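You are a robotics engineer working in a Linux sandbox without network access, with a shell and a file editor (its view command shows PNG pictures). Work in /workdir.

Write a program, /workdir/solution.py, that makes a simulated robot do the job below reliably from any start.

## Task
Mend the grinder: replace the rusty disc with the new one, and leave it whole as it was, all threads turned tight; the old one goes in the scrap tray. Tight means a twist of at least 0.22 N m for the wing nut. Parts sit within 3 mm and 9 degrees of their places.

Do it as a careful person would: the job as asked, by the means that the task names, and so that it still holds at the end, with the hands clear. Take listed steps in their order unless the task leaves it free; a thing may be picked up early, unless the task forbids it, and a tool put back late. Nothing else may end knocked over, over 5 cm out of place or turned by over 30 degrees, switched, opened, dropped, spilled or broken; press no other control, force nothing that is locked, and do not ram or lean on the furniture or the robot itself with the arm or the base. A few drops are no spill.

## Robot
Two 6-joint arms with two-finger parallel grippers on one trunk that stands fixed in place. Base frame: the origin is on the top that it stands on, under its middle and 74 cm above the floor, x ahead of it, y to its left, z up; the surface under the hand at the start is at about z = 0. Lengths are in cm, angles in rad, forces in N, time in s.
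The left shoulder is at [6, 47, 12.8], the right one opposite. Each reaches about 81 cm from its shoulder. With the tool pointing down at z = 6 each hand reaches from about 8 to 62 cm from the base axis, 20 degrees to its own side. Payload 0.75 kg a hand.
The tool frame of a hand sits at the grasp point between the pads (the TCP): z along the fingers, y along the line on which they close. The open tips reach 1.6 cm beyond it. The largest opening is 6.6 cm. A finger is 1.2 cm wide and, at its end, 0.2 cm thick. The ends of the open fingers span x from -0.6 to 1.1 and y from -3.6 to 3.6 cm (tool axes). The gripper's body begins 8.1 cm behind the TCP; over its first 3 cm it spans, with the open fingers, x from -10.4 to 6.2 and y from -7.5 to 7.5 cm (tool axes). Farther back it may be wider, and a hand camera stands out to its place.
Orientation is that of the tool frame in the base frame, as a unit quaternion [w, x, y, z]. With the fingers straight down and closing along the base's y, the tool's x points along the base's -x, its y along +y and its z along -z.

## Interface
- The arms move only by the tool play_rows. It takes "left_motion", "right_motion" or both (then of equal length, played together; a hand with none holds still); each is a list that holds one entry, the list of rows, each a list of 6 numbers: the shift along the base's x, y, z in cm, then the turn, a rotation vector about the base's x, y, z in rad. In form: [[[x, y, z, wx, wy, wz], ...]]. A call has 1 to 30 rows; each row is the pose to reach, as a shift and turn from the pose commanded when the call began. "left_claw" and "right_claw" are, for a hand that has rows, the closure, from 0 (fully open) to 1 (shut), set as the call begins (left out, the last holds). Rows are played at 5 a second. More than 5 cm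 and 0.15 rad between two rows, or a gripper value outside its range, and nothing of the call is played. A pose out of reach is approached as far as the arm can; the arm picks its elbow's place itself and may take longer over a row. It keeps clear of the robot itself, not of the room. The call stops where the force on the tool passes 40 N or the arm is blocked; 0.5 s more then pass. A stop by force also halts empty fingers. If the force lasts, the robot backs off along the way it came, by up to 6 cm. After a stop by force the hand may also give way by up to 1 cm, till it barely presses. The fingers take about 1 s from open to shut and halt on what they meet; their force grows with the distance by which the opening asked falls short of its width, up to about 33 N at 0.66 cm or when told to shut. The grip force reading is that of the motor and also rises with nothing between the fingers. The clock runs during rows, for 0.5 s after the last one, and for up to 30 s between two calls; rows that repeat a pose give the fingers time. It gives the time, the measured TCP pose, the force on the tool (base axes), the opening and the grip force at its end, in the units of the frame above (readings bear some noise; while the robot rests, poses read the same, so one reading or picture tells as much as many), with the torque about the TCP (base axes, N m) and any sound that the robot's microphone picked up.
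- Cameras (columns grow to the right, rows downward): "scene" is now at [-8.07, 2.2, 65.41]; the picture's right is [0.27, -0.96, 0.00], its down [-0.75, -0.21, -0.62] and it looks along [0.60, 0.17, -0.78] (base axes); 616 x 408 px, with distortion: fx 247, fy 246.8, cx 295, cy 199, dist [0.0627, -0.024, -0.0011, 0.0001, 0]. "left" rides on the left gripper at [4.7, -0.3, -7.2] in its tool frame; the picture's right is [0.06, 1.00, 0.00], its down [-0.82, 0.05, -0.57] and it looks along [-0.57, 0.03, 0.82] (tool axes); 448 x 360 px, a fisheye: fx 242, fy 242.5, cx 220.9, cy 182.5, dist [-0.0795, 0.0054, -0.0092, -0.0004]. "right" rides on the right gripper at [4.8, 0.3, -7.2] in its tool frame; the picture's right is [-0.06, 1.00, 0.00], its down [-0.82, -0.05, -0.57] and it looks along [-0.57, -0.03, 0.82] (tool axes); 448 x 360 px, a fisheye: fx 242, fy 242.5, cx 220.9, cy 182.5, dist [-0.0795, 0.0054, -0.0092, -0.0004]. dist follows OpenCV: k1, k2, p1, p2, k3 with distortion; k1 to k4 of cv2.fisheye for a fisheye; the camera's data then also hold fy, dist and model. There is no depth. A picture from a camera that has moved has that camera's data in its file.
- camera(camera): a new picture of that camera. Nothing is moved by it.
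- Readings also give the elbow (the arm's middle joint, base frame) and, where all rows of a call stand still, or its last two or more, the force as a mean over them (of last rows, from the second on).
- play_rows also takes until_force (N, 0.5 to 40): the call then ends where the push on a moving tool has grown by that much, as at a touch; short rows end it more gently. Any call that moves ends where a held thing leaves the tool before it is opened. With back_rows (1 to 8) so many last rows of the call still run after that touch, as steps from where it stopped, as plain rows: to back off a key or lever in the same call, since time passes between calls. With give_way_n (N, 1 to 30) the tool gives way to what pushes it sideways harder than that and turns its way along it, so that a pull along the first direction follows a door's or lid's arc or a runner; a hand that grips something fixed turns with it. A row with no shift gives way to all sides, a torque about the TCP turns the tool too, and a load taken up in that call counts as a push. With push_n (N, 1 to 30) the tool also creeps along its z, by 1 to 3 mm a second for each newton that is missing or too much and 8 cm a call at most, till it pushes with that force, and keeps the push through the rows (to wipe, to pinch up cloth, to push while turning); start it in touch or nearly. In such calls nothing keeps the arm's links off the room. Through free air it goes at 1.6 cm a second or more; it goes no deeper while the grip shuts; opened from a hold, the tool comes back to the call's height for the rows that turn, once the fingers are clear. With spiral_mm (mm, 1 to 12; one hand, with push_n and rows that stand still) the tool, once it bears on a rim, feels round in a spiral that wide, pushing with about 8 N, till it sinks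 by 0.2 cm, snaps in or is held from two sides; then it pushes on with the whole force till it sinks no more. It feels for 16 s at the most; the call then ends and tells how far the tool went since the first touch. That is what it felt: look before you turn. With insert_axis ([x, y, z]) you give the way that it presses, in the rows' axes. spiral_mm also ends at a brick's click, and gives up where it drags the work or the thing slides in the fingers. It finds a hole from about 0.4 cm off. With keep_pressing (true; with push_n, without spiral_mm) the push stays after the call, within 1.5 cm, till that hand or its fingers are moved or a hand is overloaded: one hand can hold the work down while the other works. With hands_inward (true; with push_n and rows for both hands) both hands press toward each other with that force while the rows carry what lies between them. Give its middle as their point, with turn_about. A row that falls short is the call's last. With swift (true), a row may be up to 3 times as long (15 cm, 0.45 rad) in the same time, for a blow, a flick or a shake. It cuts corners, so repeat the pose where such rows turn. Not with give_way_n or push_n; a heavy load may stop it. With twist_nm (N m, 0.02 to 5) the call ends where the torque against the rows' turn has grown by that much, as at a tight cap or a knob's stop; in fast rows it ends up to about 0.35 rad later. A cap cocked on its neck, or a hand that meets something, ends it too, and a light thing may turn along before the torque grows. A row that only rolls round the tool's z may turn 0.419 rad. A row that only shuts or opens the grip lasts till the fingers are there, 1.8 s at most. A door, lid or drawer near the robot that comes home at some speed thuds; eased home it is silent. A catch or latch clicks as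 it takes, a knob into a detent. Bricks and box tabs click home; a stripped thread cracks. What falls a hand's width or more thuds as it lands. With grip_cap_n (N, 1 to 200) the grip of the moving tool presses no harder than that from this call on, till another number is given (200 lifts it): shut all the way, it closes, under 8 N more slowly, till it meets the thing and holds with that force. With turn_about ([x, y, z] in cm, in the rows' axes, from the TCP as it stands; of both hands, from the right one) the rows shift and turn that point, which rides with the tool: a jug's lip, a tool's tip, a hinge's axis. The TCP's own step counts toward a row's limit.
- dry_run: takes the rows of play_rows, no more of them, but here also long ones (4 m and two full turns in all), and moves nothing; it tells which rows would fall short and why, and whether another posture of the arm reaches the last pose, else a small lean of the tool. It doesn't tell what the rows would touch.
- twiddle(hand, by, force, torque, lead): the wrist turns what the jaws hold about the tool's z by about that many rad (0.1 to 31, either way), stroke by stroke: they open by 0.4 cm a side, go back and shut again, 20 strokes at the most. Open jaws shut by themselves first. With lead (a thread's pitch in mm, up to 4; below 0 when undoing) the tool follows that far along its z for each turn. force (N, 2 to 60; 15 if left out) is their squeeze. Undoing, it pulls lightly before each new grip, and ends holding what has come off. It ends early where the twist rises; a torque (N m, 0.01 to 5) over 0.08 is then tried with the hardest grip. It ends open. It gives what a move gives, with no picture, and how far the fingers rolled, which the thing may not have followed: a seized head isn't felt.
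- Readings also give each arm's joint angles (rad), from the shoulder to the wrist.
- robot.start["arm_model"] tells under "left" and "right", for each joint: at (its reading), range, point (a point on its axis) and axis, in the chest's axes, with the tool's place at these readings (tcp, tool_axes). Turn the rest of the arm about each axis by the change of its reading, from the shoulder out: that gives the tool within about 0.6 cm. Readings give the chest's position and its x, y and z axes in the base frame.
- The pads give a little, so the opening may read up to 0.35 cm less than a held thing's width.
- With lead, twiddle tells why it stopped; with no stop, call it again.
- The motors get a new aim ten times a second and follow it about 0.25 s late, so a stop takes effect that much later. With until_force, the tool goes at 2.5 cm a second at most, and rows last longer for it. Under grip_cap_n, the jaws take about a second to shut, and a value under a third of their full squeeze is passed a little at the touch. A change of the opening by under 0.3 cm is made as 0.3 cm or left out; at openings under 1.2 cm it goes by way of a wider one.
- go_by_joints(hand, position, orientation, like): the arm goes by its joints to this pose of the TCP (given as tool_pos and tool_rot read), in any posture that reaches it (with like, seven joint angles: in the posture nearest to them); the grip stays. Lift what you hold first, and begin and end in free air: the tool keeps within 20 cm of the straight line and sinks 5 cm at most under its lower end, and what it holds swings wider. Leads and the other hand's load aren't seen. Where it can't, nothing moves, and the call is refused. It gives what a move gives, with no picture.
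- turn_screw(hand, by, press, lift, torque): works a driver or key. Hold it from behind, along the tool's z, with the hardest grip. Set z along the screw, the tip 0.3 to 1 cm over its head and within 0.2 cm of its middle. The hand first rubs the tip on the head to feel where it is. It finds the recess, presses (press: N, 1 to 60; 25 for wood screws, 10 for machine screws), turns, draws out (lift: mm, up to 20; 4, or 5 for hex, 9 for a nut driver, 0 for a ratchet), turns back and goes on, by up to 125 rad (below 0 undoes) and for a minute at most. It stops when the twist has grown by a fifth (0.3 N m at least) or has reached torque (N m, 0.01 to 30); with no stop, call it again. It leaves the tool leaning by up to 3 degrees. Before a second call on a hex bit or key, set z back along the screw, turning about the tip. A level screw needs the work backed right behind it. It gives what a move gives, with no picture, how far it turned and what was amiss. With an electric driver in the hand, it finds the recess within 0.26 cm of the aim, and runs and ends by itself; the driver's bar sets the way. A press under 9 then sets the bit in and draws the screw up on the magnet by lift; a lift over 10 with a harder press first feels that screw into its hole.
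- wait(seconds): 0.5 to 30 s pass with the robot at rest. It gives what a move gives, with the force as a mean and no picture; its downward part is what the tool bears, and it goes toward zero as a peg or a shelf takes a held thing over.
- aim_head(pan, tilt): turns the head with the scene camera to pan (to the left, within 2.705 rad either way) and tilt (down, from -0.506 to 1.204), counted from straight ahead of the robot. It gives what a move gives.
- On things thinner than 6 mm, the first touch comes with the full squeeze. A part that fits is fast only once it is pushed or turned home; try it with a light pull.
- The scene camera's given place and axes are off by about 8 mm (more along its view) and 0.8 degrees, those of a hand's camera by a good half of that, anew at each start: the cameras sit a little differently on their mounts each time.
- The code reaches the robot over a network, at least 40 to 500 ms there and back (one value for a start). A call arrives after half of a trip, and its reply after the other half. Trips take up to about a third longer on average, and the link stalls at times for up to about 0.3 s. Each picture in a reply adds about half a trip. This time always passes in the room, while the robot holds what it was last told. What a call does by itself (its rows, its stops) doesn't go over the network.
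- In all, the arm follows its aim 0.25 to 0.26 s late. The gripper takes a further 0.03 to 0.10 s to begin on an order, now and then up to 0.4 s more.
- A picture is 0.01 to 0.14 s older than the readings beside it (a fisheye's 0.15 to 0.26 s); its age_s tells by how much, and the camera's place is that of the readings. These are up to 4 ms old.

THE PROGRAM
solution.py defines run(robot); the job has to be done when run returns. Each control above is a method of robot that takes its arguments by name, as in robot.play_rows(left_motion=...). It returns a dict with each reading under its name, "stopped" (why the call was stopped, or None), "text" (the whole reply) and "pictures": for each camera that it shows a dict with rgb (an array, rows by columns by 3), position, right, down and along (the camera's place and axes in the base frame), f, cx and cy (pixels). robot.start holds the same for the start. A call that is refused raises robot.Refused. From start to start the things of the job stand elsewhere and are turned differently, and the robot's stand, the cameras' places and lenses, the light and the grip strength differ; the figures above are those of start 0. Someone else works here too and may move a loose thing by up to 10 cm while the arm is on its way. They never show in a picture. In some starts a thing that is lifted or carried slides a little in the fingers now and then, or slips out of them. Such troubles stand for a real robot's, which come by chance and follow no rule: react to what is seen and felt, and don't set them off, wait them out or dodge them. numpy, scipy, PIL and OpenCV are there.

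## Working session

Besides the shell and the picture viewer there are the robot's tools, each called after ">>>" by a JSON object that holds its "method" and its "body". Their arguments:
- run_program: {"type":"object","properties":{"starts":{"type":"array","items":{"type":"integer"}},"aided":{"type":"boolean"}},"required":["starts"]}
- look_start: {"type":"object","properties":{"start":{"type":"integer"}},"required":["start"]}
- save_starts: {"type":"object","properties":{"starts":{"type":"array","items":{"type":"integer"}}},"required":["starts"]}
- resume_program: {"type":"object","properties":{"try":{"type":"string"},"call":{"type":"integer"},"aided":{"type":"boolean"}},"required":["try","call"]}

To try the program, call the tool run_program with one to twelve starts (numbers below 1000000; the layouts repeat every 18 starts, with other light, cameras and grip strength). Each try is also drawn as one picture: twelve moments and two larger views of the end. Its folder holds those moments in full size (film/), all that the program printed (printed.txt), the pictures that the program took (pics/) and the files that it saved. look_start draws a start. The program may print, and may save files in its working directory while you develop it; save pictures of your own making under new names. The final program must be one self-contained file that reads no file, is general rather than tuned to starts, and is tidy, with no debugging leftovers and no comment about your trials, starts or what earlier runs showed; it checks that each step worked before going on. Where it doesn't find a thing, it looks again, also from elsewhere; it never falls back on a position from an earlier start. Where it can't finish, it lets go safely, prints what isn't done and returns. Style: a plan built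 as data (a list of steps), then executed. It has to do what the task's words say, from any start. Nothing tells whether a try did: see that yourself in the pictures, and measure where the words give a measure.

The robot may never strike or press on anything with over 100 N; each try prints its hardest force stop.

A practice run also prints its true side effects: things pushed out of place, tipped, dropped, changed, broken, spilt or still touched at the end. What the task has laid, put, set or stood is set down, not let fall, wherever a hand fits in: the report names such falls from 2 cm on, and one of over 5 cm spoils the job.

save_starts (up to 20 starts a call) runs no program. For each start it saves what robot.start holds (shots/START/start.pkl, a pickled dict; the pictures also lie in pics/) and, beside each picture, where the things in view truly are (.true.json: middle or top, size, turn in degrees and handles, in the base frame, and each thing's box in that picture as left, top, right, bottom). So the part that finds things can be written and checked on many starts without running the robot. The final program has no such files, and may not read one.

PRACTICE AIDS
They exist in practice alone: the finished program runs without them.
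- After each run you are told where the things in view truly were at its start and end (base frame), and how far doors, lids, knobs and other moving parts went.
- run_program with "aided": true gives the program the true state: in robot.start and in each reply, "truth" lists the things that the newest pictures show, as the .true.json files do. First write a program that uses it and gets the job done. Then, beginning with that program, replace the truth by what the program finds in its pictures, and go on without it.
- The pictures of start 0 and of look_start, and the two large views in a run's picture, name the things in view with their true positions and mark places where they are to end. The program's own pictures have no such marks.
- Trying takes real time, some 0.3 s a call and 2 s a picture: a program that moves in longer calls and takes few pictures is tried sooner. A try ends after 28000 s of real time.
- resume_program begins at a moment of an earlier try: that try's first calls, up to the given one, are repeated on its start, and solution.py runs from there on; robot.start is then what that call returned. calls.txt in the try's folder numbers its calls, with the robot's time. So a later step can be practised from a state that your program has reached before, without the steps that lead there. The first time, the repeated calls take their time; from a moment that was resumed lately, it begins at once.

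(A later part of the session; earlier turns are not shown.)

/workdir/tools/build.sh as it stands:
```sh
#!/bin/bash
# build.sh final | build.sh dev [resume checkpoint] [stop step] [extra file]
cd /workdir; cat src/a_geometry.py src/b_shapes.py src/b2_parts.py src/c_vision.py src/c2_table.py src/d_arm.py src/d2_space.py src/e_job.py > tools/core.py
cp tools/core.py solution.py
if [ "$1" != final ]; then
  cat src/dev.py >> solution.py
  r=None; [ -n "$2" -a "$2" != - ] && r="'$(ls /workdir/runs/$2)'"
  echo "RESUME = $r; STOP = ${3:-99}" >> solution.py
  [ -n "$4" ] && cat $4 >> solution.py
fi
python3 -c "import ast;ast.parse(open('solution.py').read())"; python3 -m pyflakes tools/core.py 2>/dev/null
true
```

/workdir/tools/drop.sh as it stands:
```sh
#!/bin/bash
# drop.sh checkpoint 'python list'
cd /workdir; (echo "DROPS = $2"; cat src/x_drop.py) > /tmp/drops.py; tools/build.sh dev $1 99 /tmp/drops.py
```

```bash
cd /workdir && n=$(grep -n ">>> DROP brass" runs/054_start56/log.txt | head -1 | cut -d: -f1); m=$(grep -n ">>> DROP right" runs/054_start56/log.txt | tail -1 | cut -d: -f1); awk -v n=$n -v m=$m 'NR>=n && NR<m' runs/054_start56/log.txt | sed -n '/DROPPED/,$p' | grep -v "^> \(travel\|find\|pick_up\|recover\)\|fit joined\| play " | cut -c1-190 | head -120
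```

```text
DROPPED [([26.0, -11.1, 0.5], -86.0, 0)]
> examine brass collar  
#320 camera right
   fit NUT score 0.18 n 316 strain 6.2 step [0.21 -0.13 -0.02 -0.04 2.29 1.96] sd [0.01 0.04 0.06 0.55 0.66 0.56] [28.69 -10.92 5.39] lean 28.8 hd 92
   fit NUT score 0.23 n 242 strain 12.0 step [0.31 -0.72 -0.91 3.60 12.97 28.44] sd [0.02 0.07 0.10 0.72 0.83 0.66] [28.78 -10.82 4.32] lean 31.8 hd 123
   best(F0 at [25.84 -11.08 0.00]) COLLAR score 0.18 n 179 strain 4.3 step [-0.25 1.20 -0.11 -0.04 -0.10 -0.02] sd [0.04 0.03 0.18 1.10 1.08 5.56] [25.59 -9.88 -0.11] lean 0.1 hd -0
   fit COLLAR score 0.26 n 167 strain 9.6 step [-0.57 1.74 0.16 0.09 -0.02 3.13] sd [0.04 0.02 0.15 0.96 1.03 5.23] [25.01 -8.14 0.16] lean 0.1 hd 3
   best(F90 at [25.84 -11.08 0.00]) COLLAR score 0.59 n 139 strain 24.4 step [-0.39 -0.46 -2.04 3.60 -1.20 -0.44] sd [0.05 0.20 0.01 0.49 0.67 8.32] [25.45 -8.55 0.90] lean 86.4 hd -174
   fit COLLAR score 0.59 n 139 strain 11.8 step [0.00 -0.49 0.08 3.63 0.02 -0.14] sd [0.05 0.20 0.01 0.49 0.67 8.43] [25.44 -8.55 0.87] lean 86.4 hd -179
#322 camera right
   fit NUT score 0.14 n 319 strain 8.7 step [-0.04 -0.26 0.14 1.84 1.77 -2.87] sd [0.02 0.04 0.07 0.49 0.69 0.60] [27.76 -11.23 5.26] lean 30.4 hd 41
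   fit NUT score 0.21 n 207 strain 10.9 step [1.18 -0.05 -0.16 -11.34 4.86 1.04] sd [0.02 0.06 0.14 1.15 0.83 0.52] [28.41 -10.14 5.10] lean 17.7 hd 46
   fit COLLAR score 0.02 n 144 strain 0.4 step [0.01 0.02 -0.10 0.10 0.22 0.03] sd [0.09 0.33 0.03 0.95 1.23 11.67] [25.44 -8.46 1.02] lean 87.3 hd 178
   best(F0 at [25.43 -8.95 0.00]) COLLAR score 0.10 n 69 strain 13.5 step [0.74 -2.07 0.05 0.13 0.06 0.68] sd [0.08 0.04 0.31 1.14 1.14 7.59] [26.12 -11.04 0.05] lean 0.1 hd -1
   fit COLLAR score 0.11 n 40 strain 18.5 step [1.67 -1.96 0.02 0.12 0.10 1.64] sd [0.05 0.09 0.30 1.14 1.14 7.67] [27.77 -13.02 0.02] lean 0.2 hd 1
   best(F90 at [25.43 -8.95 0.00]) COLLAR score 0.32 n 66 strain 4.5 step [0.31 0.06 -0.00 -0.22 129.28 -0.39] sd [0.37 0.34 0.03 1.11 2.07 8.59] [25.75 -8.47 1.42] lean 89.8 hd 4
   fit COLLAR score 0.52 n 60 strain 10.4 step [1.05 0.04 1.00 -2.30 2.36 0.40] sd [0.08 0.34 0.02 0.59 1.47 8.40] [25.88 -7.03 1.40] lean 87.7 hd 140
   best(T0 at [25.43 -8.95 0.00]) COLLAR score 0.12 n 47 strain 13.9 step [2.26 -1.66 0.60 5.61 3.99 -0.09] sd [0.10 0.05 0.38 3.61 6.27 7.13] [27.65 -10.66 0.60] lean 6.9 hd -2
   fit COLLAR score 0.16 n 51 strain 2.7 step [1.00 -0.74 0.14 3.45 2.17 -1.06] sd [0.14 0.05 0.39 3.61 7.80 7.52] [28.63 -11.43 0.14] lean 4.1 hd -3
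   best(T90 at [25.43 -8.95 0.00]) COLLAR score 0.86 n 79 strain 18.8 step [1.68 0.09 -2.40 14.11 2.92 -3.81] sd [0.06 0.49 0.01 0.68 0.75 11.91] [27.17 -6.10 1.45] lean 75.7 hd -165
   fit COLLAR score 0.00 n 0 strain 0.0 step [0.00 0.00 0.00 0.00 0.00 0.00] sd [0.83 0.60 0.83 8.55 8.55 12.09] [27.08 -5.75 1.36] lean 90.0 hd -82
#325 camera scene
> examine brass collar  
#328 camera right
   fit NUT score 0.13 n 356 strain 8.6 step [-0.08 0.08 0.00 -4.01 -2.49 1.44] sd [0.02 0.04 0.07 0.64 0.65 0.45] [29.23 -11.18 5.35] lean 24.8 hd 92
   fit NUT score 0.17 n 197 strain 9.7 step [1.14 -0.32 -0.63 0.04 -2.96 3.75] sd [0.02 0.08 0.12 0.99 0.75 0.57] [29.28 -9.97 4.60] lean 28.9 hd 94
   best(F0 at [26.27 -11.07 0.00]) COLLAR score 0.31 n 168 strain 0.8 step [-0.15 0.30 0.08 -0.62 0.40 -0.98] sd [0.03 0.03 0.15 1.05 0.98 4.84] [26.07 -10.80 0.08] lean 0.7 hd 8
   fit COLLAR score 0.32 n 169 strain 0.4 step [0.00 0.00 0.11 -0.43 0.32 -2.73] sd [0.03 0.02 0.15 1.05 0.98 4.76] [26.07 -10.80 0.11] lean 0.5 hd 5
   best(F90 at [26.27 -11.07 0.00]) COLLAR score 0.42 n 139 strain 4.6 step [0.23 -0.11 0.04 -0.45 146.33 -1.40] sd [0.08 0.26 0.01 0.52 0.88 8.23] [26.43 -10.60 1.25] lean 89.1 hd 10
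   fit COLLAR score 0.37 n 84 strain 4.9 step [0.06 0.06 0.19 0.34 18.27 -0.48] sd [0.06 0.22 0.03 1.05 1.03 7.80] [26.46 -10.42 1.42] lean 89.6 hd 40
   best(T0 at [26.27 -11.07 0.00]) COLLAR score 0.32 n 167 strain 0.8 step [-0.13 0.22 0.20 -5.85 0.26 -2.78] sd [0.04 0.06 0.16 3.38 2.08 4.89] [26.11 -10.88 0.20] lean 5.9 hd 6
   fit COLLAR score 0.33 n 166 strain 1.3 step [0.05 -0.05 0.40 -7.98 -0.84 -0.49] sd [0.04 0.07 0.15 3.86 2.08 4.75] [26.16 -10.92 0.40] lean 8.1 hd 5
   best(T90 at [26.27 -11.07 0.00]) COLLAR score 0.50 n 121 strain 4.0 step [0.20 0.65 1.52 5.49 68.87 -3.93] sd [0.05 0.22 0.01 0.59 1.21 11.54] [26.61 -12.07 2.01] lean 83.6 hd -101
   fit COLLAR score 0.42 n 110 strain 1.9 step [0.41 0.46 0.09 7.06 5.65 -1.52] sd [0.04 0.22 0.01 0.67 0.93 11.84] [26.63 -11.65 1.82] lean 82.8 hd -87
#331 camera right
   fit NUT score 0.09 n 361 strain 3.9 step [-0.00 0.11 -0.01 -2.45 -0.24 -4.36] sd [0.02 0.04 0.07 0.72 0.61 0.36] [17.96 -19.78 21.14] lean 2.1 hd 85
   fit NUT score 0.21 n 278 strain 13.3 step [1.12 0.84 -0.42 2.43 -6.74 -3.85] sd [0.01 0.04 0.09 0.62 0.60 0.44] [17.24 -18.65 20.74] lean 7.5 hd 86
> examine brass collar  
#334 camera right
   fit NUT score 0.09 n 317 strain 4.9 step [0.06 0.16 -0.01 -2.65 0.63 -2.05] sd [0.02 0.04 0.07 0.68 0.93 0.63] [27.96 -13.13 5.51] lean 26.2 hd 42
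   fit NUT score 0.20 n 228 strain 10.5 step [1.18 -0.03 -0.57 -7.38 -4.80 2.52] sd [0.02 0.04 0.09 0.81 0.68 0.49] [28.69 -12.26 4.93] lean 22.1 hd 47
   best(T0 at [26.04 -11.14 0.00]) COLLAR score 0.28 n 170 strain 1.5 step [-0.20 0.15 0.64 -3.67 -1.07 1.50] sd [0.03 0.05 0.13 2.89 1.79 4.73] [25.94 -10.90 0.64] lean 3.8 hd -28
   fit COLLAR score 0.29 n 176 strain 2.4 step [0.03 -0.04 0.78 -7.15 0.34 0.22] sd [0.03 0.05 0.11 2.32 1.75 4.63] [25.95 -10.95 0.78] lean 7.2 hd -28
   best(T90 at [26.04 -11.14 0.00]) COLLAR score 0.49 n 107 strain 2.1 step [0.20 -0.14 0.80 7.34 110.81 -3.87] sd [0.03 0.30 0.01 0.66 1.21 10.85] [26.07 -11.50 1.22] lean 83.7 hd -126
   fit COLLAR score 0.53 n 126 strain 0.9 step [0.47 0.13 0.18 6.26 0.64 -1.28] sd [0.10 0.42 0.01 0.54 0.98 11.87] [26.17 -10.96 1.49] lean 83.7 hd -86
#337 camera right
   fit NUT score 0.09 n 359 strain 2.6 step [-0.06 0.11 0.00 -1.91 -0.09 -2.03] sd [0.02 0.04 0.08 0.70 0.66 0.51] [21.97 -14.06 21.06] lean 1.6 hd 180
   fit NUT score 0.38 n 235 strain 27.7 step [-1.80 0.86 -0.33 1.39 13.67 4.58] sd [0.01 0.05 0.12 0.60 0.56 0.50] [23.72 -14.76 20.73] lean 13.8 hd -174
#339 camera right
   fit NUT score 0.08 n 357 strain 4.0 step [0.00 0.11 0.02 -2.11 -2.21 0.21] sd [0.02 0.05 0.08 0.72 0.77 0.50] [38.06 -12.21 21.52] lean 2.9 hd -144
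   fit NUT score 0.27 n 188 strain 11.0 step [1.11 0.04 -0.17 -10.04 10.55 8.08] sd [0.03 0.04 0.14 0.80 0.91 0.91] [37.12 -12.80 21.32] lean 14.8 hd -135
> examine brass collar  
#342 camera right
   fit NUT score 0.12 n 360 strain 5.4 step [-0.02 0.11 0.05 -3.56 0.18 -0.54] sd [0.02 0.04 0.07 0.61 0.66 0.44] [29.21 -11.52 5.33] lean 25.0 hd 89
   fit NUT score 0.19 n 188 strain 9.7 step [1.15 -0.12 -0.29 8.47 -2.30 6.24] sd [0.02 0.10 0.12 0.83 0.76 0.55] [29.25 -10.35 4.92] lean 37.3 hd 98
   best(F0 at [26.36 -11.42 0.00]) COLLAR score 0.30 n 163 strain 0.7 step [-0.18 0.31 0.03 -0.31 0.30 -3.35] sd [0.03 0.03 0.15 1.08 0.98 4.78] [26.09 -11.19 0.03] lean 0.4 hd 15
   fit COLLAR score 0.31 n 164 strain 0.4 step [0.00 -0.00 0.03 -0.36 0.37 -3.43] sd [0.03 0.03 0.14 1.08 0.97 4.74] [26.09 -11.19 0.03] lean 0.5 hd 12
   best(F90 at [26.36 -11.42 0.00]) COLLAR score 0.43 n 122 strain 11.3 step [-0.13 -0.02 1.64 2.16 44.44 -0.74] sd [0.11 0.32 0.02 0.56 1.07 8.57] [26.61 -12.55 1.34] lean 87.8 hd -120
   fit COLLAR score 0.42 n 125 strain 4.4 step [-0.12 -0.13 0.04 2.31 2.04 0.69] sd [0.07 0.26 0.02 0.55 1.08 8.30] [26.55 -12.65 1.23] lean 87.7 hd -132
   best(T0 at [26.36 -11.42 0.00]) COLLAR score 0.31 n 162 strain 1.2 step [-0.15 0.16 0.31 -7.57 2.54 0.39] sd [0.03 0.06 0.15 3.93 1.93 4.90] [26.17 -11.32 0.31] lean 8.0 hd 19
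   fit COLLAR score 0.32 n 156 strain 2.2 step [0.06 -0.02 0.76 -2.03 5.96 1.23] sd [0.03 0.07 0.14 4.38 1.89 4.65] [26.23 -11.33 0.76] lean 6.3 hd 21
   best(T90 at [26.36 -11.42 0.00]) COLLAR score 0.51 n 121 strain 3.8 step [-0.28 -0.13 1.71 6.48 55.86 -0.49] sd [0.08 0.25 0.02 0.62 1.16 11.74] [26.48 -12.67 1.23] lean 84.3 hd -129
   fit COLLAR score 0.42 n 113 strain 2.4 step [0.45 0.39 0.14 6.68 8.72 -1.30] sd [0.05 0.25 0.01 0.65 0.86 11.75] [26.62 -12.17 1.75] lean 83.2 hd -90
#345 camera right
   fit NUT score 0.14 n 324 strain 30.0 step [0.45 0.26 -0.06 -0.20 2.64 -13.18] sd [0.02 0.05 0.07 0.74 0.71 0.39] [33.77 -15.51 20.91] lean 2.5 hd 77
   fit NUT score 0.26 n 195 strain 15.8 step [1.03 0.74 -0.20 10.59 16.05 11.10] sd [0.03 0.07 0.10 0.74 1.04 0.88] [33.30 -14.93 20.77] lean 19.3 hd 100
> examine brass collar  
#348 camera right
   fit NUT score 0.12 n 326 strain 26.1 step [0.45 0.14 -0.01 -0.34 2.41 -13.22] sd [0.02 0.05 0.08 0.78 0.81 0.51] [26.48 -13.76 5.42] lean 28.9 hd -17
   fit NUT score 0.19 n 210 strain 11.6 step [0.98 -0.25 -0.25 -15.61 11.28 1.81] sd [0.03 0.04 0.14 0.97 0.85 0.69] [27.00 -14.00 5.02] lean 16.7 hd 2
   best(F0 at [26.20 -11.28 0.00]) COLLAR score 0.26 n 169 strain 2.0 step [0.31 0.51 0.40 -0.12 0.21 -0.44] sd [0.03 0.03 0.13 0.96 1.05 4.75] [26.39 -10.71 0.40] lean 0.2 hd 12
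   fit COLLAR score 0.25 n 169 strain 0.9 step [-0.00 0.00 0.38 -0.11 0.20 0.81] sd [0.03 0.03 0.13 0.97 1.05 4.82] [26.39 -10.71 0.38] lean 0.2 hd 12
   best(F90 at [26.20 -11.28 0.00]) COLLAR score 0.50 n 135 strain 10.0 step [-1.31 0.27 0.01 1.47 -47.54 0.66] sd [0.10 0.30 0.01 0.49 0.86 8.57] [24.81 -11.08 1.63] lean 88.4 hd 144
   fit COLLAR score 0.50 n 133 strain 1.7 step [-0.06 0.08 0.04 1.46 -0.26 0.17] sd [0.11 0.32 0.01 0.50 0.89 8.59] [24.76 -11.04 1.44] lean 88.5 hd 137
   best(T0 at [26.20 -11.28 0.00]) COLLAR score 0.25 n 166 strain 1.4 step [0.23 0.54 0.41 0.74 5.58 0.72] sd [0.04 0.03 0.14 1.83 3.01 4.96] [26.31 -10.70 0.41] lean 5.7 hd 13
   fit COLLAR score 0.28 n 173 strain 2.7 step [0.29 -0.09 0.56 4.80 -10.11 0.21] sd [0.03 0.03 0.17 2.23 1.87 4.89] [26.61 -10.72 0.56] lean 11.2 hd 13
   best(T90 at [26.20 -11.28 0.00]) COLLAR score 0.49 n 122 strain 3.6 step [-1.04 0.39 0.28 3.22 -39.03 2.82] sd [0.06 0.25 0.01 0.57 0.90 11.64] [25.14 -11.29 1.75] lean 86.1 hd 131
   fit COLLAR score 0.49 n 121 strain 0.3 step [-0.14 0.11 0.07 3.89 0.20 0.19] sd [0.10 0.33 0.01 0.57 0.91 11.87] [25.06 -11.22 1.47] lean 86.1 hd 150
#351 camera right
   fit NUT score 0.09 n 332 strain 19.2 step [0.41 0.22 -0.08 -1.68 2.00 -5.73] sd [0.02 0.04 0.08 0.76 0.77 0.51] [29.72 -31.53 20.93] lean 2.6 hd 84
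   fit NUT score 0.27 n 279 strain 13.3 step [1.09 0.57 -1.09 -7.90 5.10 -6.53] sd [0.03 0.03 0.11 0.76 0.76 0.57] [29.37 -30.85 19.91] lean 9.4 hd 83
> examine brass collar  
#354 camera right
   fit NUT score 0.11 n 323 strain 25.4 step [0.52 0.08 0.06 -0.06 2.68 -8.02] sd [0.02 0.05 0.07 0.77 0.81 0.37] [26.63 -12.15 6.49] lean 2.6 hd -9
   fit NUT score 0.18 n 269 strain 8.2 step [0.86 0.28 0.35 -7.74 12.14 3.16] sd [0.03 0.06 0.11 1.02 0.74 0.42] [26.96 -11.95 6.78] lean 14.8 hd 3
   best(T0 at [25.84 -11.55 0.00]) COLLAR score 0.19 n 186 strain 19.9 step [-0.26 2.65 1.75 -3.00 -3.31 -2.53] sd [0.03 0.07 0.13 4.75 1.91 5.12] [25.95 -8.89 1.75] lean 4.5 hd -11
   fit COLLAR score 0.24 n 140 strain 5.2 step [-0.27 1.31 0.37 -10.19 -6.13 -1.84] sd [0.03 0.07 0.15 3.78 2.07 5.45] [25.92 -7.55 0.37] lean 11.9 hd -13
   best(T90 at [25.84 -11.55 0.00]) COLLAR score 0.68 n 154 strain 13.2 step [-2.68 1.10 0.48 10.88 89.19 -2.00] sd [0.06 0.18 0.01 0.46 0.58 11.02] [23.19 -11.17 2.46] lean 81.8 hd -133
   fit COLLAR score 0.68 n 154 strain 4.2 step [-0.16 1.02 0.19 8.17 -0.62 10.81] sd [0.06 0.21 0.01 0.45 0.58 9.74] [23.18 -11.20 2.38] lean 81.8 hd -151
#358 camera right
   fit NUT score 0.16 n 337 strain 22.4 step [0.41 0.37 -0.08 -0.56 -0.50 2.03] sd [0.01 0.04 0.06 0.54 0.56 0.35] [26.11 -10.46 5.28] lean 28.0 hd 92
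   fit NUT score 0.29 n 243 strain 12.2 step [1.06 0.62 -1.00 6.27 -1.51 6.19] sd [0.01 0.06 0.10 0.85 0.56 0.45] [25.45 -9.81 4.59] lean 34.9 hd 98
   fit COLLAR score 0.09 n 84 strain 3.8 step [0.26 0.70 0.03 0.33 0.10 -15.51] sd [0.04 0.25 0.06 1.11 1.36 11.37] [23.19 -11.08 3.00] lean 81.5 hd -54
   best(T0 at [23.50 -11.08 0.00]) COLLAR score 0.52 n 40 strain 9.8 step [-0.42 -2.40 0.37 3.53 -0.09 -0.60] sd [0.10 0.10 0.35 6.62 6.80 6.31] [25.82 -11.81 0.37] lean 3.6 hd 82
   fit COLLAR score 0.53 n 38 strain 0.3 step [-0.05 -0.06 0.33 0.42 0.42 0.13] sd [0.14 0.12 0.37 7.79 7.99 6.48] [25.87 -11.87 0.33] lean 0.6 hd 82
   best(T90 at [23.50 -11.08 0.00]) COLLAR score 0.63 n 145 strain 17.8 step [-2.77 0.51 -1.28 5.05 93.11 -11.97] sd [0.11 0.23 0.01 0.49 0.61 11.81] [21.38 -13.59 1.87] lean 79.1 hd 17
   fit COLLAR score 0.60 n 151 strain 3.1 step [0.47 0.76 0.31 10.59 0.86 -2.14] sd [0.11 0.22 0.01 0.47 0.60 11.67] [21.01 -13.52 2.12] lean 79.3 hd 8
#362 camera right
   fit NUT score 0.09 n 358 strain 2.5 step [0.00 0.05 0.06 -1.59 0.97 4.09] sd [0.02 0.04 0.06 0.84 0.81 0.43] [21.60 -13.44 6.43] lean 1.6 hd 2
   fit NUT score 0.39 n 257 strain 17.3 step [1.34 -0.20 1.66 2.26 -3.11 3.03] sd [0.01 0.07 0.06 0.77 0.49 0.20] [22.92 -13.74 8.02] lean 4.2 hd 1
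   fit COLLAR score 0.14 n 144 strain 0.5 step [-0.02 0.09 -0.07 0.17 -0.54 -2.39] sd [0.05 0.26 0.04 0.91 0.97 10.73] [21.00 -13.60 2.09] lean 79.3 hd 18
   best(T0 at [21.49 -13.37 0.00]) COLLAR score 0.28 n 160 strain 21.3 step [-2.70 -2.16 -0.72 8.84 -2.24 0.60] sd [0.05 0.06 0.14 3.83 3.26 5.29] [24.34 -11.41 -0.72] lean 9.2 hd 177
   fit COLLAR score 0.77 n 158 strain 7.4 step [-1.85 -0.33 -0.27 5.20 9.37 -2.25] sd [0.04 0.04 0.10 2.81 2.62 4.06] [26.21 -11.19 -0.27] lean 10.8 hd 174
   best(T0 at [26.21 -10.96 0.00]) COLLAR score 0.74 n 181 strain 0.1 step [-0.24 -0.08 -0.00 -1.42 1.02 -0.63] sd [0.04 0.03 0.09 1.68 1.78 3.91] [25.98 -11.07 -0.00] lean 1.8 hd 7
   fit COLLAR score 0.73 n 181 strain 0.1 step [0.00 -0.00 -0.00 -1.68 1.02 -1.28] sd [0.04 0.03 0.09 1.65 1.79 4.01] [25.98 -11.08 -0.00] lean 2.0 hd 6
   best(T90 at [21.49 -13.37 0.00]) COLLAR score 0.63 n 144 strain 8.6 step [0.93 -0.13 0.87 -7.42 84.22 3.76] sd [0.12 0.31 0.01 0.50 0.66 11.40] [20.60 -12.93 1.23] lean 82.7 hd -115
   fit COLLAR score 0.57 n 110 strain 3.2 step [-0.63 -0.35 0.85 -7.50 0.73 1.72] sd [0.07 0.23 0.01 0.53 0.72 11.78] [19.69 -12.10 1.01] lean 82.5 hd -86
   best(T90 at [26.21 -10.96 0.00]) COLLAR score 0.61 n 129 strain 18.6 step [-0.44 -0.77 0.33 28.55 45.58 -17.34] sd [0.02 0.08 0.10 1.19 1.99 5.57] [25.75 -10.87 0.59] lean 57.7 hd -117
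   fit COLLAR score 0.60 n 129 strain 16.9 step [0.11 -0.75 0.79 31.64 -0.77 5.75] sd [0.02 0.08 0.10 1.15 1.97 4.87] [25.74 -10.87 0.61] lean 58.2 hd -137
#366 camera left
   fit NUT score 0.59 n 312 strain 6.4 step [0.01 0.02 0.01 -0.15 -0.27 11.48] sd [0.01 0.03 0.04 0.44 0.42 0.22] [17.90 20.01 21.05] lean 0.5 hd -79
#368 camera left
   fit NUT score 0.61 n 314 strain 0.2 step [0.01 0.01 0.00 0.45 -0.56 0.91] sd [0.01 0.03 0.04 0.42 0.42 0.20] [22.08 14.09 20.96] lean 0.8 hd -169
#370 camera left
   fit NUT score 0.62 n 315 strain 0.7 step [-0.02 -0.03 0.03 -0.62 1.08 -0.54] sd [0.01 0.03 0.04 0.48 0.41 0.20] [38.06 12.08 21.11] lean 0.6 hd 156
> examine brass collar  
#374 camera right
   fit NUT score 0.13 n 351 strain 8.9 step [0.31 -0.08 -0.03 -0.76 1.91 -2.12] sd [0.02 0.04 0.06 0.61 0.64 0.35] [26.61 -11.49 6.37] lean 1.9 hd -4
   fit NUT score 0.23 n 265 strain 9.7 step [1.09 0.12 0.14 -11.75 4.46 0.88] sd [0.02 0.04 0.08 0.95 0.63 0.32] [27.39 -11.32 6.54] lean 12.1 hd -0
   best(F0 at [26.33 -11.64 0.00]) COLLAR score 0.33 n 30 strain 21.5 step [-2.54 0.91 0.45 0.28 0.03 -0.18] sd [0.16 0.05 0.32 1.10 1.13 7.33] [26.42 -14.34 0.45] lean 0.3 hd 112
```

```bash
cd /workdir && for r in 043 044 045 046 048; do d=$(ls -d runs/${r}_*); echo $d; grep "^DROPS" $d/solution.py; grep "RESULT\|setup" $d/printed.txt | cut -c1-170; done
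```

```text
runs/043_start56
DROPS = [("left nut",(28.8,19,5),-1.57,0,1.0),("left nut",(28.8,19,5),-1.2,-1.0,0),("left nut",(28,19,5),-1.2,1.0,0),("right nut",(18,-17,5),0,0,1.0),("left nut",(22,18,5),0,0,-1.0),("left nut",(28,18,14),0,0.5,0.5)]
RESULT 252 left nut [([28.4, 19.3, 0.6], -112.0, 114)] -> True [([10.8, 15.3, 1.0], -1.0, 0)] 147
RESULT 301 left nut [([29.5, 17.0, 1.0], -69.0, 0)] -> True [([18.6, 17.2, 1.0], 0.0, 0)] 71
setup left nut the left hand cannot reach [28. 19. 23.]
RESULT 528 right nut [([21.0, 36.2, 25.0], -1.0, 1), ([18.7, -11.3, 0.7], 17.0, 90)] -> True [([21.0, 36.2, 25.0], -2.0, 1), ([18.8, -18.2, 1.0], 179.0, 0)] 603
RESULT 631 left nut [([22.0, 13.5, 0.7], 15.0, 90)] -> True [([15.6, 17.3, 1.0], -9.0, 0)] 278
RESULT 783 left nut [([21.4, 18.6, 0.7], 171.0, 90)] -> True [([15.5, 17.4, 1.0], -1.0, 0)] 247
runs/044_start56
DROPS = [("right nut",(18,-17,5),0,0,1.0),("right nut",(14,-20,5),0,0,-1.0),("right nut",(18,-14,6),0.5,-0.9,0),("left nut",(22,18,5),0,0,-1.0),("left nut",(14,18,12),0,0.5,0.5),("left nut",(28.8,19,5),-1.57,0,1.0)]
RESULT 412 right nut [([17.2, -13.9, 0.7], 56.0, 90)] -> False [([17.2, -13.9, 0.7], 56.0, 90)] 851
setup right nut the right nut is no longer where it was
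RESULT 867 right nut [([19.5, -13.1, 1.0], 27.0, 0)] -> True [([13.8, -16.5, 1.0], -1.0, 0)] 67
setup left nut the left arm was stopped: stopped in row 11 (left hand): the held thing left the tool; the commanded pose is now the measured one
RESULT 996 left nut [([21.0, 11.3, 0.6], -10.0, 114)] -> True [([27.6, 16.4, 1.0], 179.0, 0)] 314
RESULT 1356 left nut [([32.2, 18.6, 0.7], 57.0, 90)] -> True [([33.7, 15.3, 1.0], 180.0, 0)] 1136
runs/045_start56
DROPS = [("right nut",(18,-17,5),0,0,1.0),("left nut",(28.8,19,5),-1.57,0,1.0),("left nut",(14,18,12),0,.5,.5),("left nut",(22,18,5),0,0,-1.0),("left nut",(31.5,20.5,4),0.6,0,0),("right nut",(25,-14,14),0,0.3,0.3)]
RESULT 231 right nut [([18.3, -15.0, 1.0], -1.0, 0)] -> True [([13.0, -16.3, 1.0], -1.0, 0)] 69
RESULT 372 left nut [([32.6, 18.9, 0.6], -97.0, 108)] -> True [([18.7, 17.1, 1.0], 0.0, 0)] 448
RESULT 417 left nut [([7.3, 18.7, 1.0], 88.0, 0)] -> True [([27.6, 16.3, 1.0], -180.0, 0)] 66
RESULT 517 left nut [([21.7, 19.3, 0.6], 179.0, 114)] -> True [([19.7, 17.0, 1.0], 180.0, 0)] 277
RESULT 560 left nut [([31.2, 20.6, 1.0], -146.0, 0)] -> True [([26.9, 16.3, 1.0], 180.0, 0)] 55
RESULT 710 right nut [([20.4, -8.7, 0.6], 124.0, 114)] -> True [([16.0, -17.1, 1.0], -157.0, 0)] 475
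runs/046_start56
DROPS = [("left nut",(22,18,5),0,0,-1.0),("right nut",(21,-10,23),-0.6,0.1,0.2),("left nut",(24,11,23),0.5,0.2,-0.2),("right nut",(16,-12,16),0.3,-0.3,0.4),("left nut",(20,14,18),-0.4,0.4,0.1),("right nut",(23,-5.9,21),0.9,0.2,0.1),("left nut",(22,8.3,22),1.2,-0.2,0.2),("red yoke",(22,12,23),0.2,0.1,0.15),("brass collar",(22,-6,23),1.2,0.1,0.1),("brass collar",(20,-12,20),0.6,0.3,0.2),("rusty disc",(24,14,23),-0.6,0.1,0.1)]
RESULT 257 left nut [([22.5, 17.8, 0.7], -16.0, 90)] -> True [([16.7, 17.0, 1.0], 180.0, 0)] 162
RESULT 393 right nut [([24.7, -9.0, 0.7], 137.0, 90)] -> True [([29.2, -13.1, 1.0], 10.0, 0)] 375
RESULT 488 left nut [([25.6, 11.1, 0.6], 100.0, 114)] -> True [([30.7, 15.2, 1.0], 158.0, 0)] 258
RESULT 659 right nut [([11.3, -9.2, 0.7], 87.0, 90)] -> True [([30.8, -12.4, 1.0], -156.0, 0)] 294
RESULT 771 left nut [([14.9, 18.4, 0.6], -5.0, 114)] -> True [([16.8, 17.3, 1.0], 157.0, 0)] 327
RESULT 880 right nut [([7.4, -20.6, 0.6], -42.0, 114)] -> True [([19.0, -17.7, 1.0], 0.0, 0)] 236
RESULT 1001 left nut [([28.5, 11.4, 0.7], -132.0, 90)] -> True [([29.7, 16.2, 1.0], 179.0, 0)] 378
RESULT 1063 red yoke [([21.6, 12.3, 1.5], 12.0, 0)] -> True [([15.7, 17.1, 1.5], 0.0, 0)] 123
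RESULT 1104 brass collar [([10.0, -11.9, 0.5], -132.0, 0)] -> True [([36.7, -13.2, 0.5], -124.0, 0)] 65
RESULT 1150 brass collar [([18.9, -11.8, 0.5], -80.0, 0)] -> True [([10.7, -16.4, 0.5], 20.0, 0)] 73
RESULT 1217 rusty disc [([24.0, 13.1, 1.6], -41.0, 8)] -> True [([17.8, 27.1, 1.0], -89.0, 0)] 126
runs/048_start35
```

```bash
cd /workdir && tools/drop.sh 042_start56/cp_182.pkl '[("left nut",(22,18,5),0,0,-1.0),("right nut",(21,-10,23),-0.6,0.1,0.2),("left nut",(24,11,23),0.5,0.2,-0.2),("right nut",(16,-12,16),0.3,-0.3,0.4),("left nut",(20,14,18),-0.4,0.4,0.1),("right nut",(23,-5.9,21),0.9,0.2,0.1),("left nut",(22,8.3,22),1.2,-0.2,0.2),("red yoke",(22,12,23),0.2,0.1,0.15),("brass collar",(22,-6,23),1.2,0.1,0.1),("brass collar",(20,-12,20),0.6,0.3,0.2),("rusty disc",(24,14,23),-0.6,0.1,0.1)]'
```

```text
(no output)
```

>>> {"method": "resume_program", "body": {"try": "042_start56", "call": 182, "aided": true}}

```text
start 56: the program ran to its end; ended at 4443 s after 1415 calls; force stops 0; side effects: none; picture: runs/055_start56/film.png
truly, at the start (base frame, cm): new disc middle [28.3, -20.7, 1.9], turned 169.0 degrees; brass collar middle [22.8, 1.0, 14.7], turned -90.0 degrees; red yoke middle [22.8, 1.0, 16.8], turned -90.0 degrees; wing nut middle [22.8, 7.2, 17.3], turned -90.0 degrees; wing nut middle [22.8, -5.2, 17.3], turned -90.0 degrees; rusty disc middle [22.8, 1.0, 13.2], turned -90.0 degrees; mill scrap top [36.0, 30.2, 0.4], turned -55.0 degrees; masa grinder middle [20.0, 1.0, 8.6], turned -90.0 degrees; spares board middle [34.8, -21.2, 0.5], turned -104.0 degrees; scrap tray middle [36.0, 30.2, 1.1], turned -55.0 degrees; masa grinder leaflet middle [59.6, 41.3, 13.3], turned -90.0 degrees
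truly, at the end (base frame, cm): new disc middle [28.3, -20.7, 1.9], turned 169.0 degrees; brass collar middle [27.5, -53.0, 1.3], turned -90.0 degrees; red yoke middle [36.5, 15.1, 1.5], turned -180.0 degrees; wing nut middle [1.0, 24.1, 0.7], turned -20.0 degrees; wing nut middle [19.9, -17.4, 1.0], turned -180.0 degrees; rusty disc middle [8.7, 17.3, 1.0], turned -59.0 degrees; mill scrap top [36.0, 30.2, 0.4], turned -55.0 degrees; scrap tray middle [36.0, 30.2, 1.1], turned -55.0 degrees; spares board middle [34.8, -21.2, 0.5], turned -104.0 degrees; masa grinder middle [20.0, 1.0, 8.6], turned -90.0 degrees; masa grinder leaflet middle [59.6, 41.3, 13.3], turned -90.0 degrees; pink t-shirt middle [58.6, -37.6, 3.3], its own corners (two of the hem, then the upper outer ends) [[49.3, -39.8, 0.6], [57.9, -41.7, 0.2], [66.4, -44.7, 0.2], [54.7, -28.3, 0.1]], the middle of its top edge [67.5, -34.1, 1.5], 22% lying open
ot get round the left nut where it lay
RESULT 739 left nut [([11.3, 8.1, 0.7], -45.0, 90)] -> True [([18.6, 17.3, 1.0], -180.0, 0)] 192
fetch_part red yoke: the red yoke did not come up with the jaws
lay_aside red yoke: the left arm was stopped: stopped in row 9 (left hand): the held thing left the tool; the commanded pose is now the measured one
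RESULT 846 red yoke [([21.3, 12.1, 1.5], -168.0, 0)] -> True [([36.5, 15.1, 1.5], -180.0, 0)] 207
fetch_part brass collar: the brass collar is nowhere to be seen
fetch_part brass collar: the brass collar is nowhere to be seen
fetch_part brass collar: the brass collar is nowhere to be seen
fetch_part brass collar: the brass collar is nowhere to be seen
fetch_part brass collar: the brass collar is nowhere to be seen
fetch_part brass collar: the brass collar is nowhere to be seen
fetch_part brass collar: the brass collar is nowhere to be seen
fetch_part brass collar: the brass collar is nowhere to be seen
fetch_part brass collar: the brass collar is nowhere to be seen
fetch_part brass collar: the brass collar is nowhere to be seen
fetch_part brass collar: the brass collar is nowhere to be seen
fetch_part brass collar: the brass collar is nowhere to be seen
fetch_part brass collar: the brass collar is nowhere to be seen
fetch_part brass collar: the brass collar is nowhere to be seen
RESULT 1200 brass collar [([27.5, -53.0, 1.3], -90.0, 90)] -> False [([27.5, -53.0, 1.3], -90.0, 90)] 944
fetch_part brass collar: the brass collar is nowhere to be seen
fetch_part brass collar: the brass collar is nowhere to be seen
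fetch_part brass collar: the brass collar is nowhere to be seen
fetch_part brass collar: the brass collar is nowhere to be seen
fetch_part brass collar: the brass collar is nowhere to be seen
fetch_part brass collar: the brass collar is nowhere to be seen
fetch_part brass collar: the brass collar is nowhere to be seen
fetch_part brass collar: the brass collar is nowhere to be seen
fetch_part brass collar: the brass collar is nowhere to be seen
fetch_part brass collar: the brass collar is nowhere to be seen
fetch_part brass collar: the brass collar is nowhere to be seen
fetch_part brass collar: the brass collar is nowhere to be seen
fetch_part brass collar: the brass collar is nowhere to be seen
fetch_part brass collar: the brass collar is nowhere to be seen
setup brass collar the brass collar is nowhere to be seen
RESULT 1597 rusty disc [([24.1, 14.3, 1.0], -28.0, 0)] -> True [([8.7, 17.3, 1.0], -59.0, 0)] 60
```

```bash
cd /workdir; cut -c1-170 runs/055_start56/printed.txt
```

```text
RESULT 229 left nut [([21.9, 16.4, 1.0], -1.0, 0)] -> True [([11.2, 15.1, 1.0], -25.0, 0)] 73
fetch_part right nut: the jaws could not get round the right nut where it lay
RESULT 331 right nut [([26.6, -10.3, 0.6], -81.0, 114)] -> True [([32.8, -34.2, 1.0], 180.0, 0)] 292
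RESULT 398 left nut [([25.2, 11.0, 1.0], -15.0, 0)] -> True [([29.8, 15.2, 1.0], -179.0, 0)] 123
fetch_part right nut: the right arm was stopped: stopped in row 13 (right hand): the held thing left the tool; the commanded pose is now the measured one
RESULT 469 right nut [([13.8, -8.7, 1.0], 156.0, 0)] -> True [([9.0, -12.4, 1.0], -180.0, 0)] 134
RESULT 541 left nut [([16.3, 16.9, 0.6], -21.0, 114)] -> True [([26.7, 16.1, 1.0], -180.0, 0)] 156
fetch_part right nut: the jaws could not get round the right nut where it lay
RESULT 657 right nut [([17.5, -9.8, 0.7], -59.0, 90)] -> True [([19.9, -17.4, 1.0], -180.0, 0)] 388
fetch_part left nut: the jaws could not get round the left nut where it lay
RESULT 739 left nut [([11.3, 8.1, 0.7], -45.0, 90)] -> True [([18.6, 17.3, 1.0], -180.0, 0)] 192
fetch_part red yoke: the red yoke did not come up with the jaws
lay_aside red yoke: the left arm was stopped: stopped in row 9 (left hand): the held thing left the tool; the commanded pose is now the measured one
RESULT 846 red yoke [([21.3, 12.1, 1.5], -168.0, 0)] -> True [([36.5, 15.1, 1.5], -180.0, 0)] 207
fetch_part brass collar: the brass collar is nowhere to be seen
fetch_part brass collar: the brass collar is nowhere to be seen
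fetch_part brass collar: the brass collar is nowhere to be seen
fetch_part brass collar: the brass collar is nowhere to be seen
fetch_part brass collar: the brass collar is nowhere to be seen
fetch_part brass collar: the brass collar is nowhere to be seen
fetch_part brass collar: the brass collar is nowhere to be seen
fetch_part brass collar: the brass collar is nowhere to be seen
fetch_part brass collar: the brass collar is nowhere to be seen
fetch_part brass collar: the brass collar is nowhere to be seen
fetch_part brass collar: the brass collar is nowhere to be seen
fetch_part brass collar: the brass collar is nowhere to be seen
fetch_part brass collar: the brass collar is nowhere to be seen
fetch_part brass collar: the brass collar is nowhere to be seen
RESULT 1200 brass collar [([27.5, -53.0, 1.3], -90.0, 90)] -> False [([27.5, -53.0, 1.3], -90.0, 90)] 944
fetch_part brass collar: the brass collar is nowhere to be seen
fetch_part brass collar: the brass collar is nowhere to be seen
fetch_part brass collar: the brass collar is nowhere to be seen
fetch_part brass collar: the brass collar is nowhere to be seen
fetch_part brass collar: the brass collar is nowhere to be seen
fetch_part brass collar: the brass collar is nowhere to be seen
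fetch_part brass collar: the brass collar is nowhere to be seen
fetch_part brass collar: the brass collar is nowhere to be seen
fetch_part brass collar: the brass collar is nowhere to be seen
fetch_part brass collar: the brass collar is nowhere to be seen
fetch_part brass collar: the brass collar is nowhere to be seen
fetch_part brass collar: the brass collar is nowhere to be seen
fetch_part brass collar: the brass collar is nowhere to be seen
fetch_part brass collar: the brass collar is nowhere to be seen
setup brass collar the brass collar is nowhere to be seen
RESULT 1597 rusty disc [([24.1, 14.3, 1.0], -28.0, 0)] -> True [([8.7, 17.3, 1.0], -59.0, 0)] 60
```

```bash
cd /workdir && cat src/c2_table.py; sed -n '/^def patches/,/^$/p' src/c_vision.py; n=$(grep -n ">>> DROP brass" runs/055_start56/log.txt | head -1 | cut -d: -f1); awk -v n=$n 'NR>=n' runs/055_start56/log.txt | sed -n '/DROPPED/,$p' | grep -v "^> \(travel\|find\|pick_up\|recover\)\|fit joined\| play " | cut -c1-170 | head -40
```

```text
# ---------------------------------------------------------------- colours on the table

CELL = 0.25
GRID = np.stack(np.meshgrid(np.arange(-4, 60, CELL), np.arange(-46, 46, CELL), indexing="ij"), -1)

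# Lower and upper bounds of log(red / green), log(blue / green) and log(brightness), less those of the table.
STEEL = (-0.55, 0.17, -0.75), (-0.1, 0.8, 2)
BRASS = (-0.4, -3, -1.2), (0.35, -0.2, 2)
RED = (0.27, 0.0, -1.5), (3, 0.5, 0.3)
RUST = (0.09, -0.1, -1.4), (0.45, 0.35, -0.2)
GREEN = (-3, -0.3, -2), (-0.5, 0.35, 1)
WHITE = (-0.6, 0.12, 0.1), (-0.05, 0.9, 3)


def overhead(view, height):
    """The picture's colours on a level plane, cell by cell, against the table's; NaN where it is hidden."""
    level = np.log(cv2.GaussianBlur(view.rgb.astype(np.float32), (0, 0), 0.6) + 4)
    tints = np.stack([level[..., 0] - level[..., 1], level[..., 2] - level[..., 1], level.mean(2)], -1)
    wooden = view.valid & (tints[..., 0] > 0.1) & (tints[..., 1] < -0.12) & (tints[..., 2] > 3.8)
    tints -= np.median(tints[wooden if wooden.any() else view.valid], 0)
    local = apply(inv(view.T) @ up(height), np.pad(GRID, ((0, 0), (0, 0), (0, 1))))
    cells = cv2.remap(tints, view.project(local).astype(np.float32), None, cv2.INTER_LINEAR)
    cells[~view.shows(local.reshape(-1, 3)).reshape(local.shape[:2])] = np.nan
    return cells


def blobs(view, colour, height):
    """The cells of each patch of a colour."""
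    cells = overhead(view, height)
    mask = np.all((cells > colour[0]) & (cells < colour[1]), -1)
    count, labels = cv2.connectedComponents(cv2.dilate(mask.astype(np.uint8), disk(11)))
    return [GRID[mask & (labels == k)] for k in range(1, count)]


def patches(view, colour, height, area):
    """Poses on the table under the patches of a colour that cover about so many square cm, y along each."""
    found = []
    for points in blobs(view, colour, height):
        if 0.3 < len(points) * CELL ** 2 / area < 3:
            x, y = np.linalg.eigh(np.cov(points.T))[1][:, 1]
            found.append(pose((*points.mean(0), 0)) @ spin(math.atan2(-x, y)))
    return found


def leaflets(view):
    """Large white patches, as cards that stand on their near edge and lean back."""
    cards = []
    for points in blobs(view, WHITE, 0):
        if len(points) * CELL ** 2 > 75:
            foot = np.pad(cv2.convexHull(points.astype(np.float32))[:, 0], ((0, 0), (0, 1))).astype(float)
            cards.append((foot, foot + [8, 0, 27]))
    return Shape(cards)


def room_on_table(view):
    """For each cell, the distance to the nearest one that is not seen to be bare table."""
    cells = overhead(view, 0)
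    seen = np.isfinite(cells[..., 0])
    red, blue, light = np.moveaxis(np.nan_to_num(cells), 2, 0)

    def near(values, reach):
        return cv2.GaussianBlur(values, (0, 0), reach / CELL)
    bare = seen & (np.abs(near(red, 0.6)) < 0.09) & (np.abs(near(blue, 0.6)) < 0.11) & (near(light, 0.6) > -0.8)
    paler_wood = near(np.maximum(red - 0.2 * light, -0.15), 1.3) < -0.07
    bare &= cv2.dilate(paler_wood.astype(np.uint8), disk(13)) == 0
    return cv2.distanceTransform(np.pad(bare, 1).astype(np.uint8), cv2.DIST_L2, 5)[1:-1, 1:-1] * CELL
DROPPED [([27.5, -53.0, 1.3], -90.0, 90)]
> examine brass collar  
#864 camera scene
#866 camera right
#868 camera right
#870 camera right
#872 camera right
#874 camera right
#877 camera left
#879 camera left
#881 camera left
#883 camera left
#885 camera left
!!! fetch_part brass collar: the brass collar is nowhere to be seen
    truth [('brass collar', [27.5, -53.0, 1.3], -90.0, 90)]
> examine brass collar  
#888 camera scene
#890 camera right
#892 camera right
#894 camera right
#896 camera right
#898 camera right
#901 camera left
#903 camera left
#905 camera left
#907 camera left
#909 camera left
!!! fetch_part brass collar: the brass collar is nowhere to be seen
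    truth [('brass collar', [27.5, -53.0, 1.3], -90.0, 90)]
> examine brass collar  
#912 camera scene
#914 camera right
#916 camera right
#918 camera right
#920 camera right
#922 camera right
#925 camera left
#927 camera left
#929 camera left
#931 camera left
```

View /workdir/runs/055_start56/film.png

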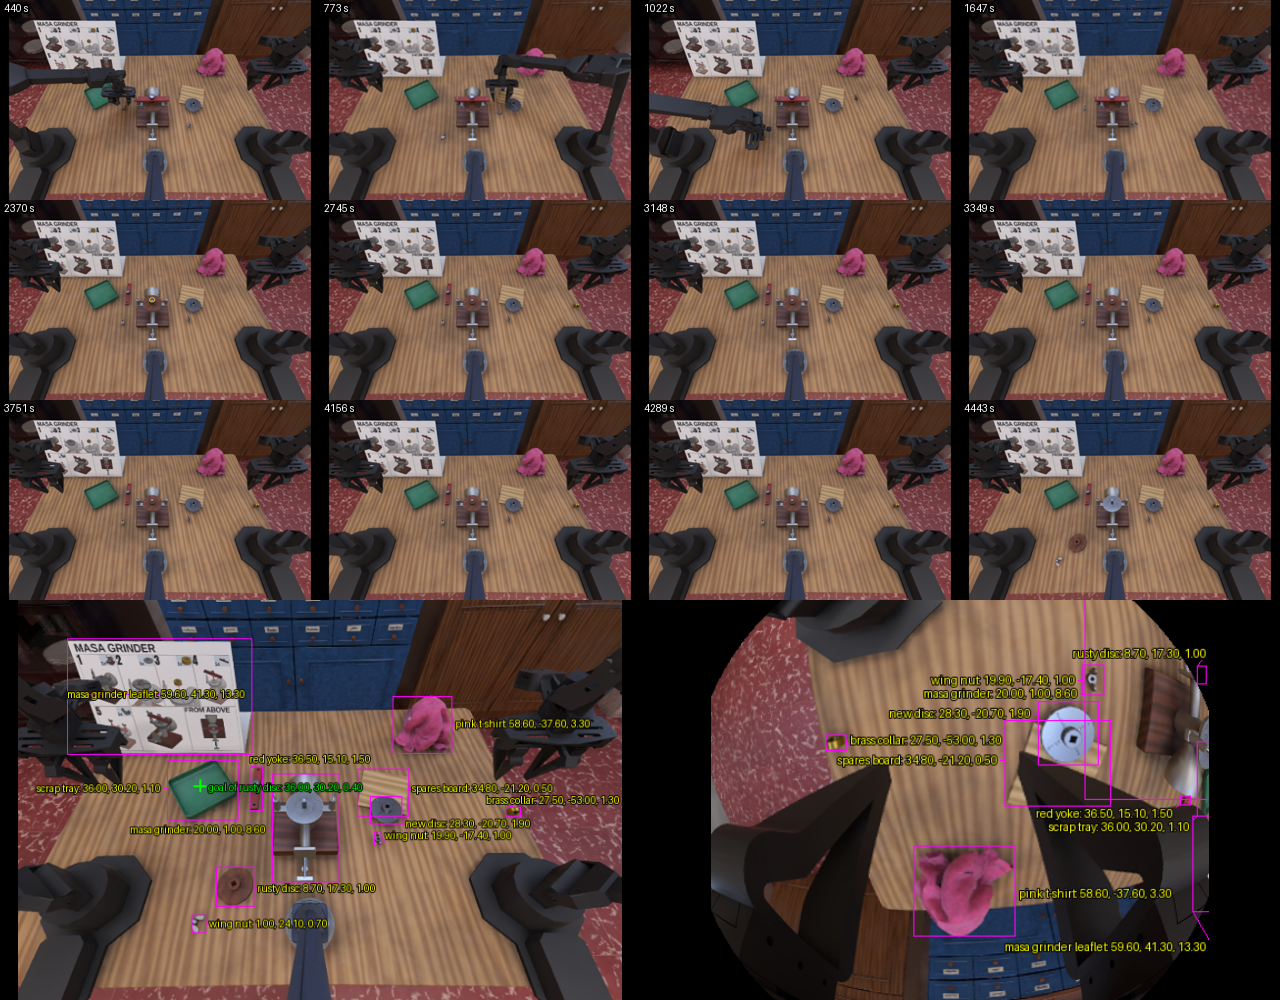

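```bash
cd /workdir && sed -i 's/np.arange(-46, 46, CELL)/np.arange(-55, 55, CELL)/' src/c2_table.py && tools/build.sh final && python3 tools/lint.py | grep -v "^shadow"; cp solution.py keep/v6d.py; cp -r src keep/src_v6d; wc -l solution.py; awk 'length>120' solution.py | wc -l
```

```text
unused top ['run']
unused def run
1796 lines
1795 solution.py
0
```

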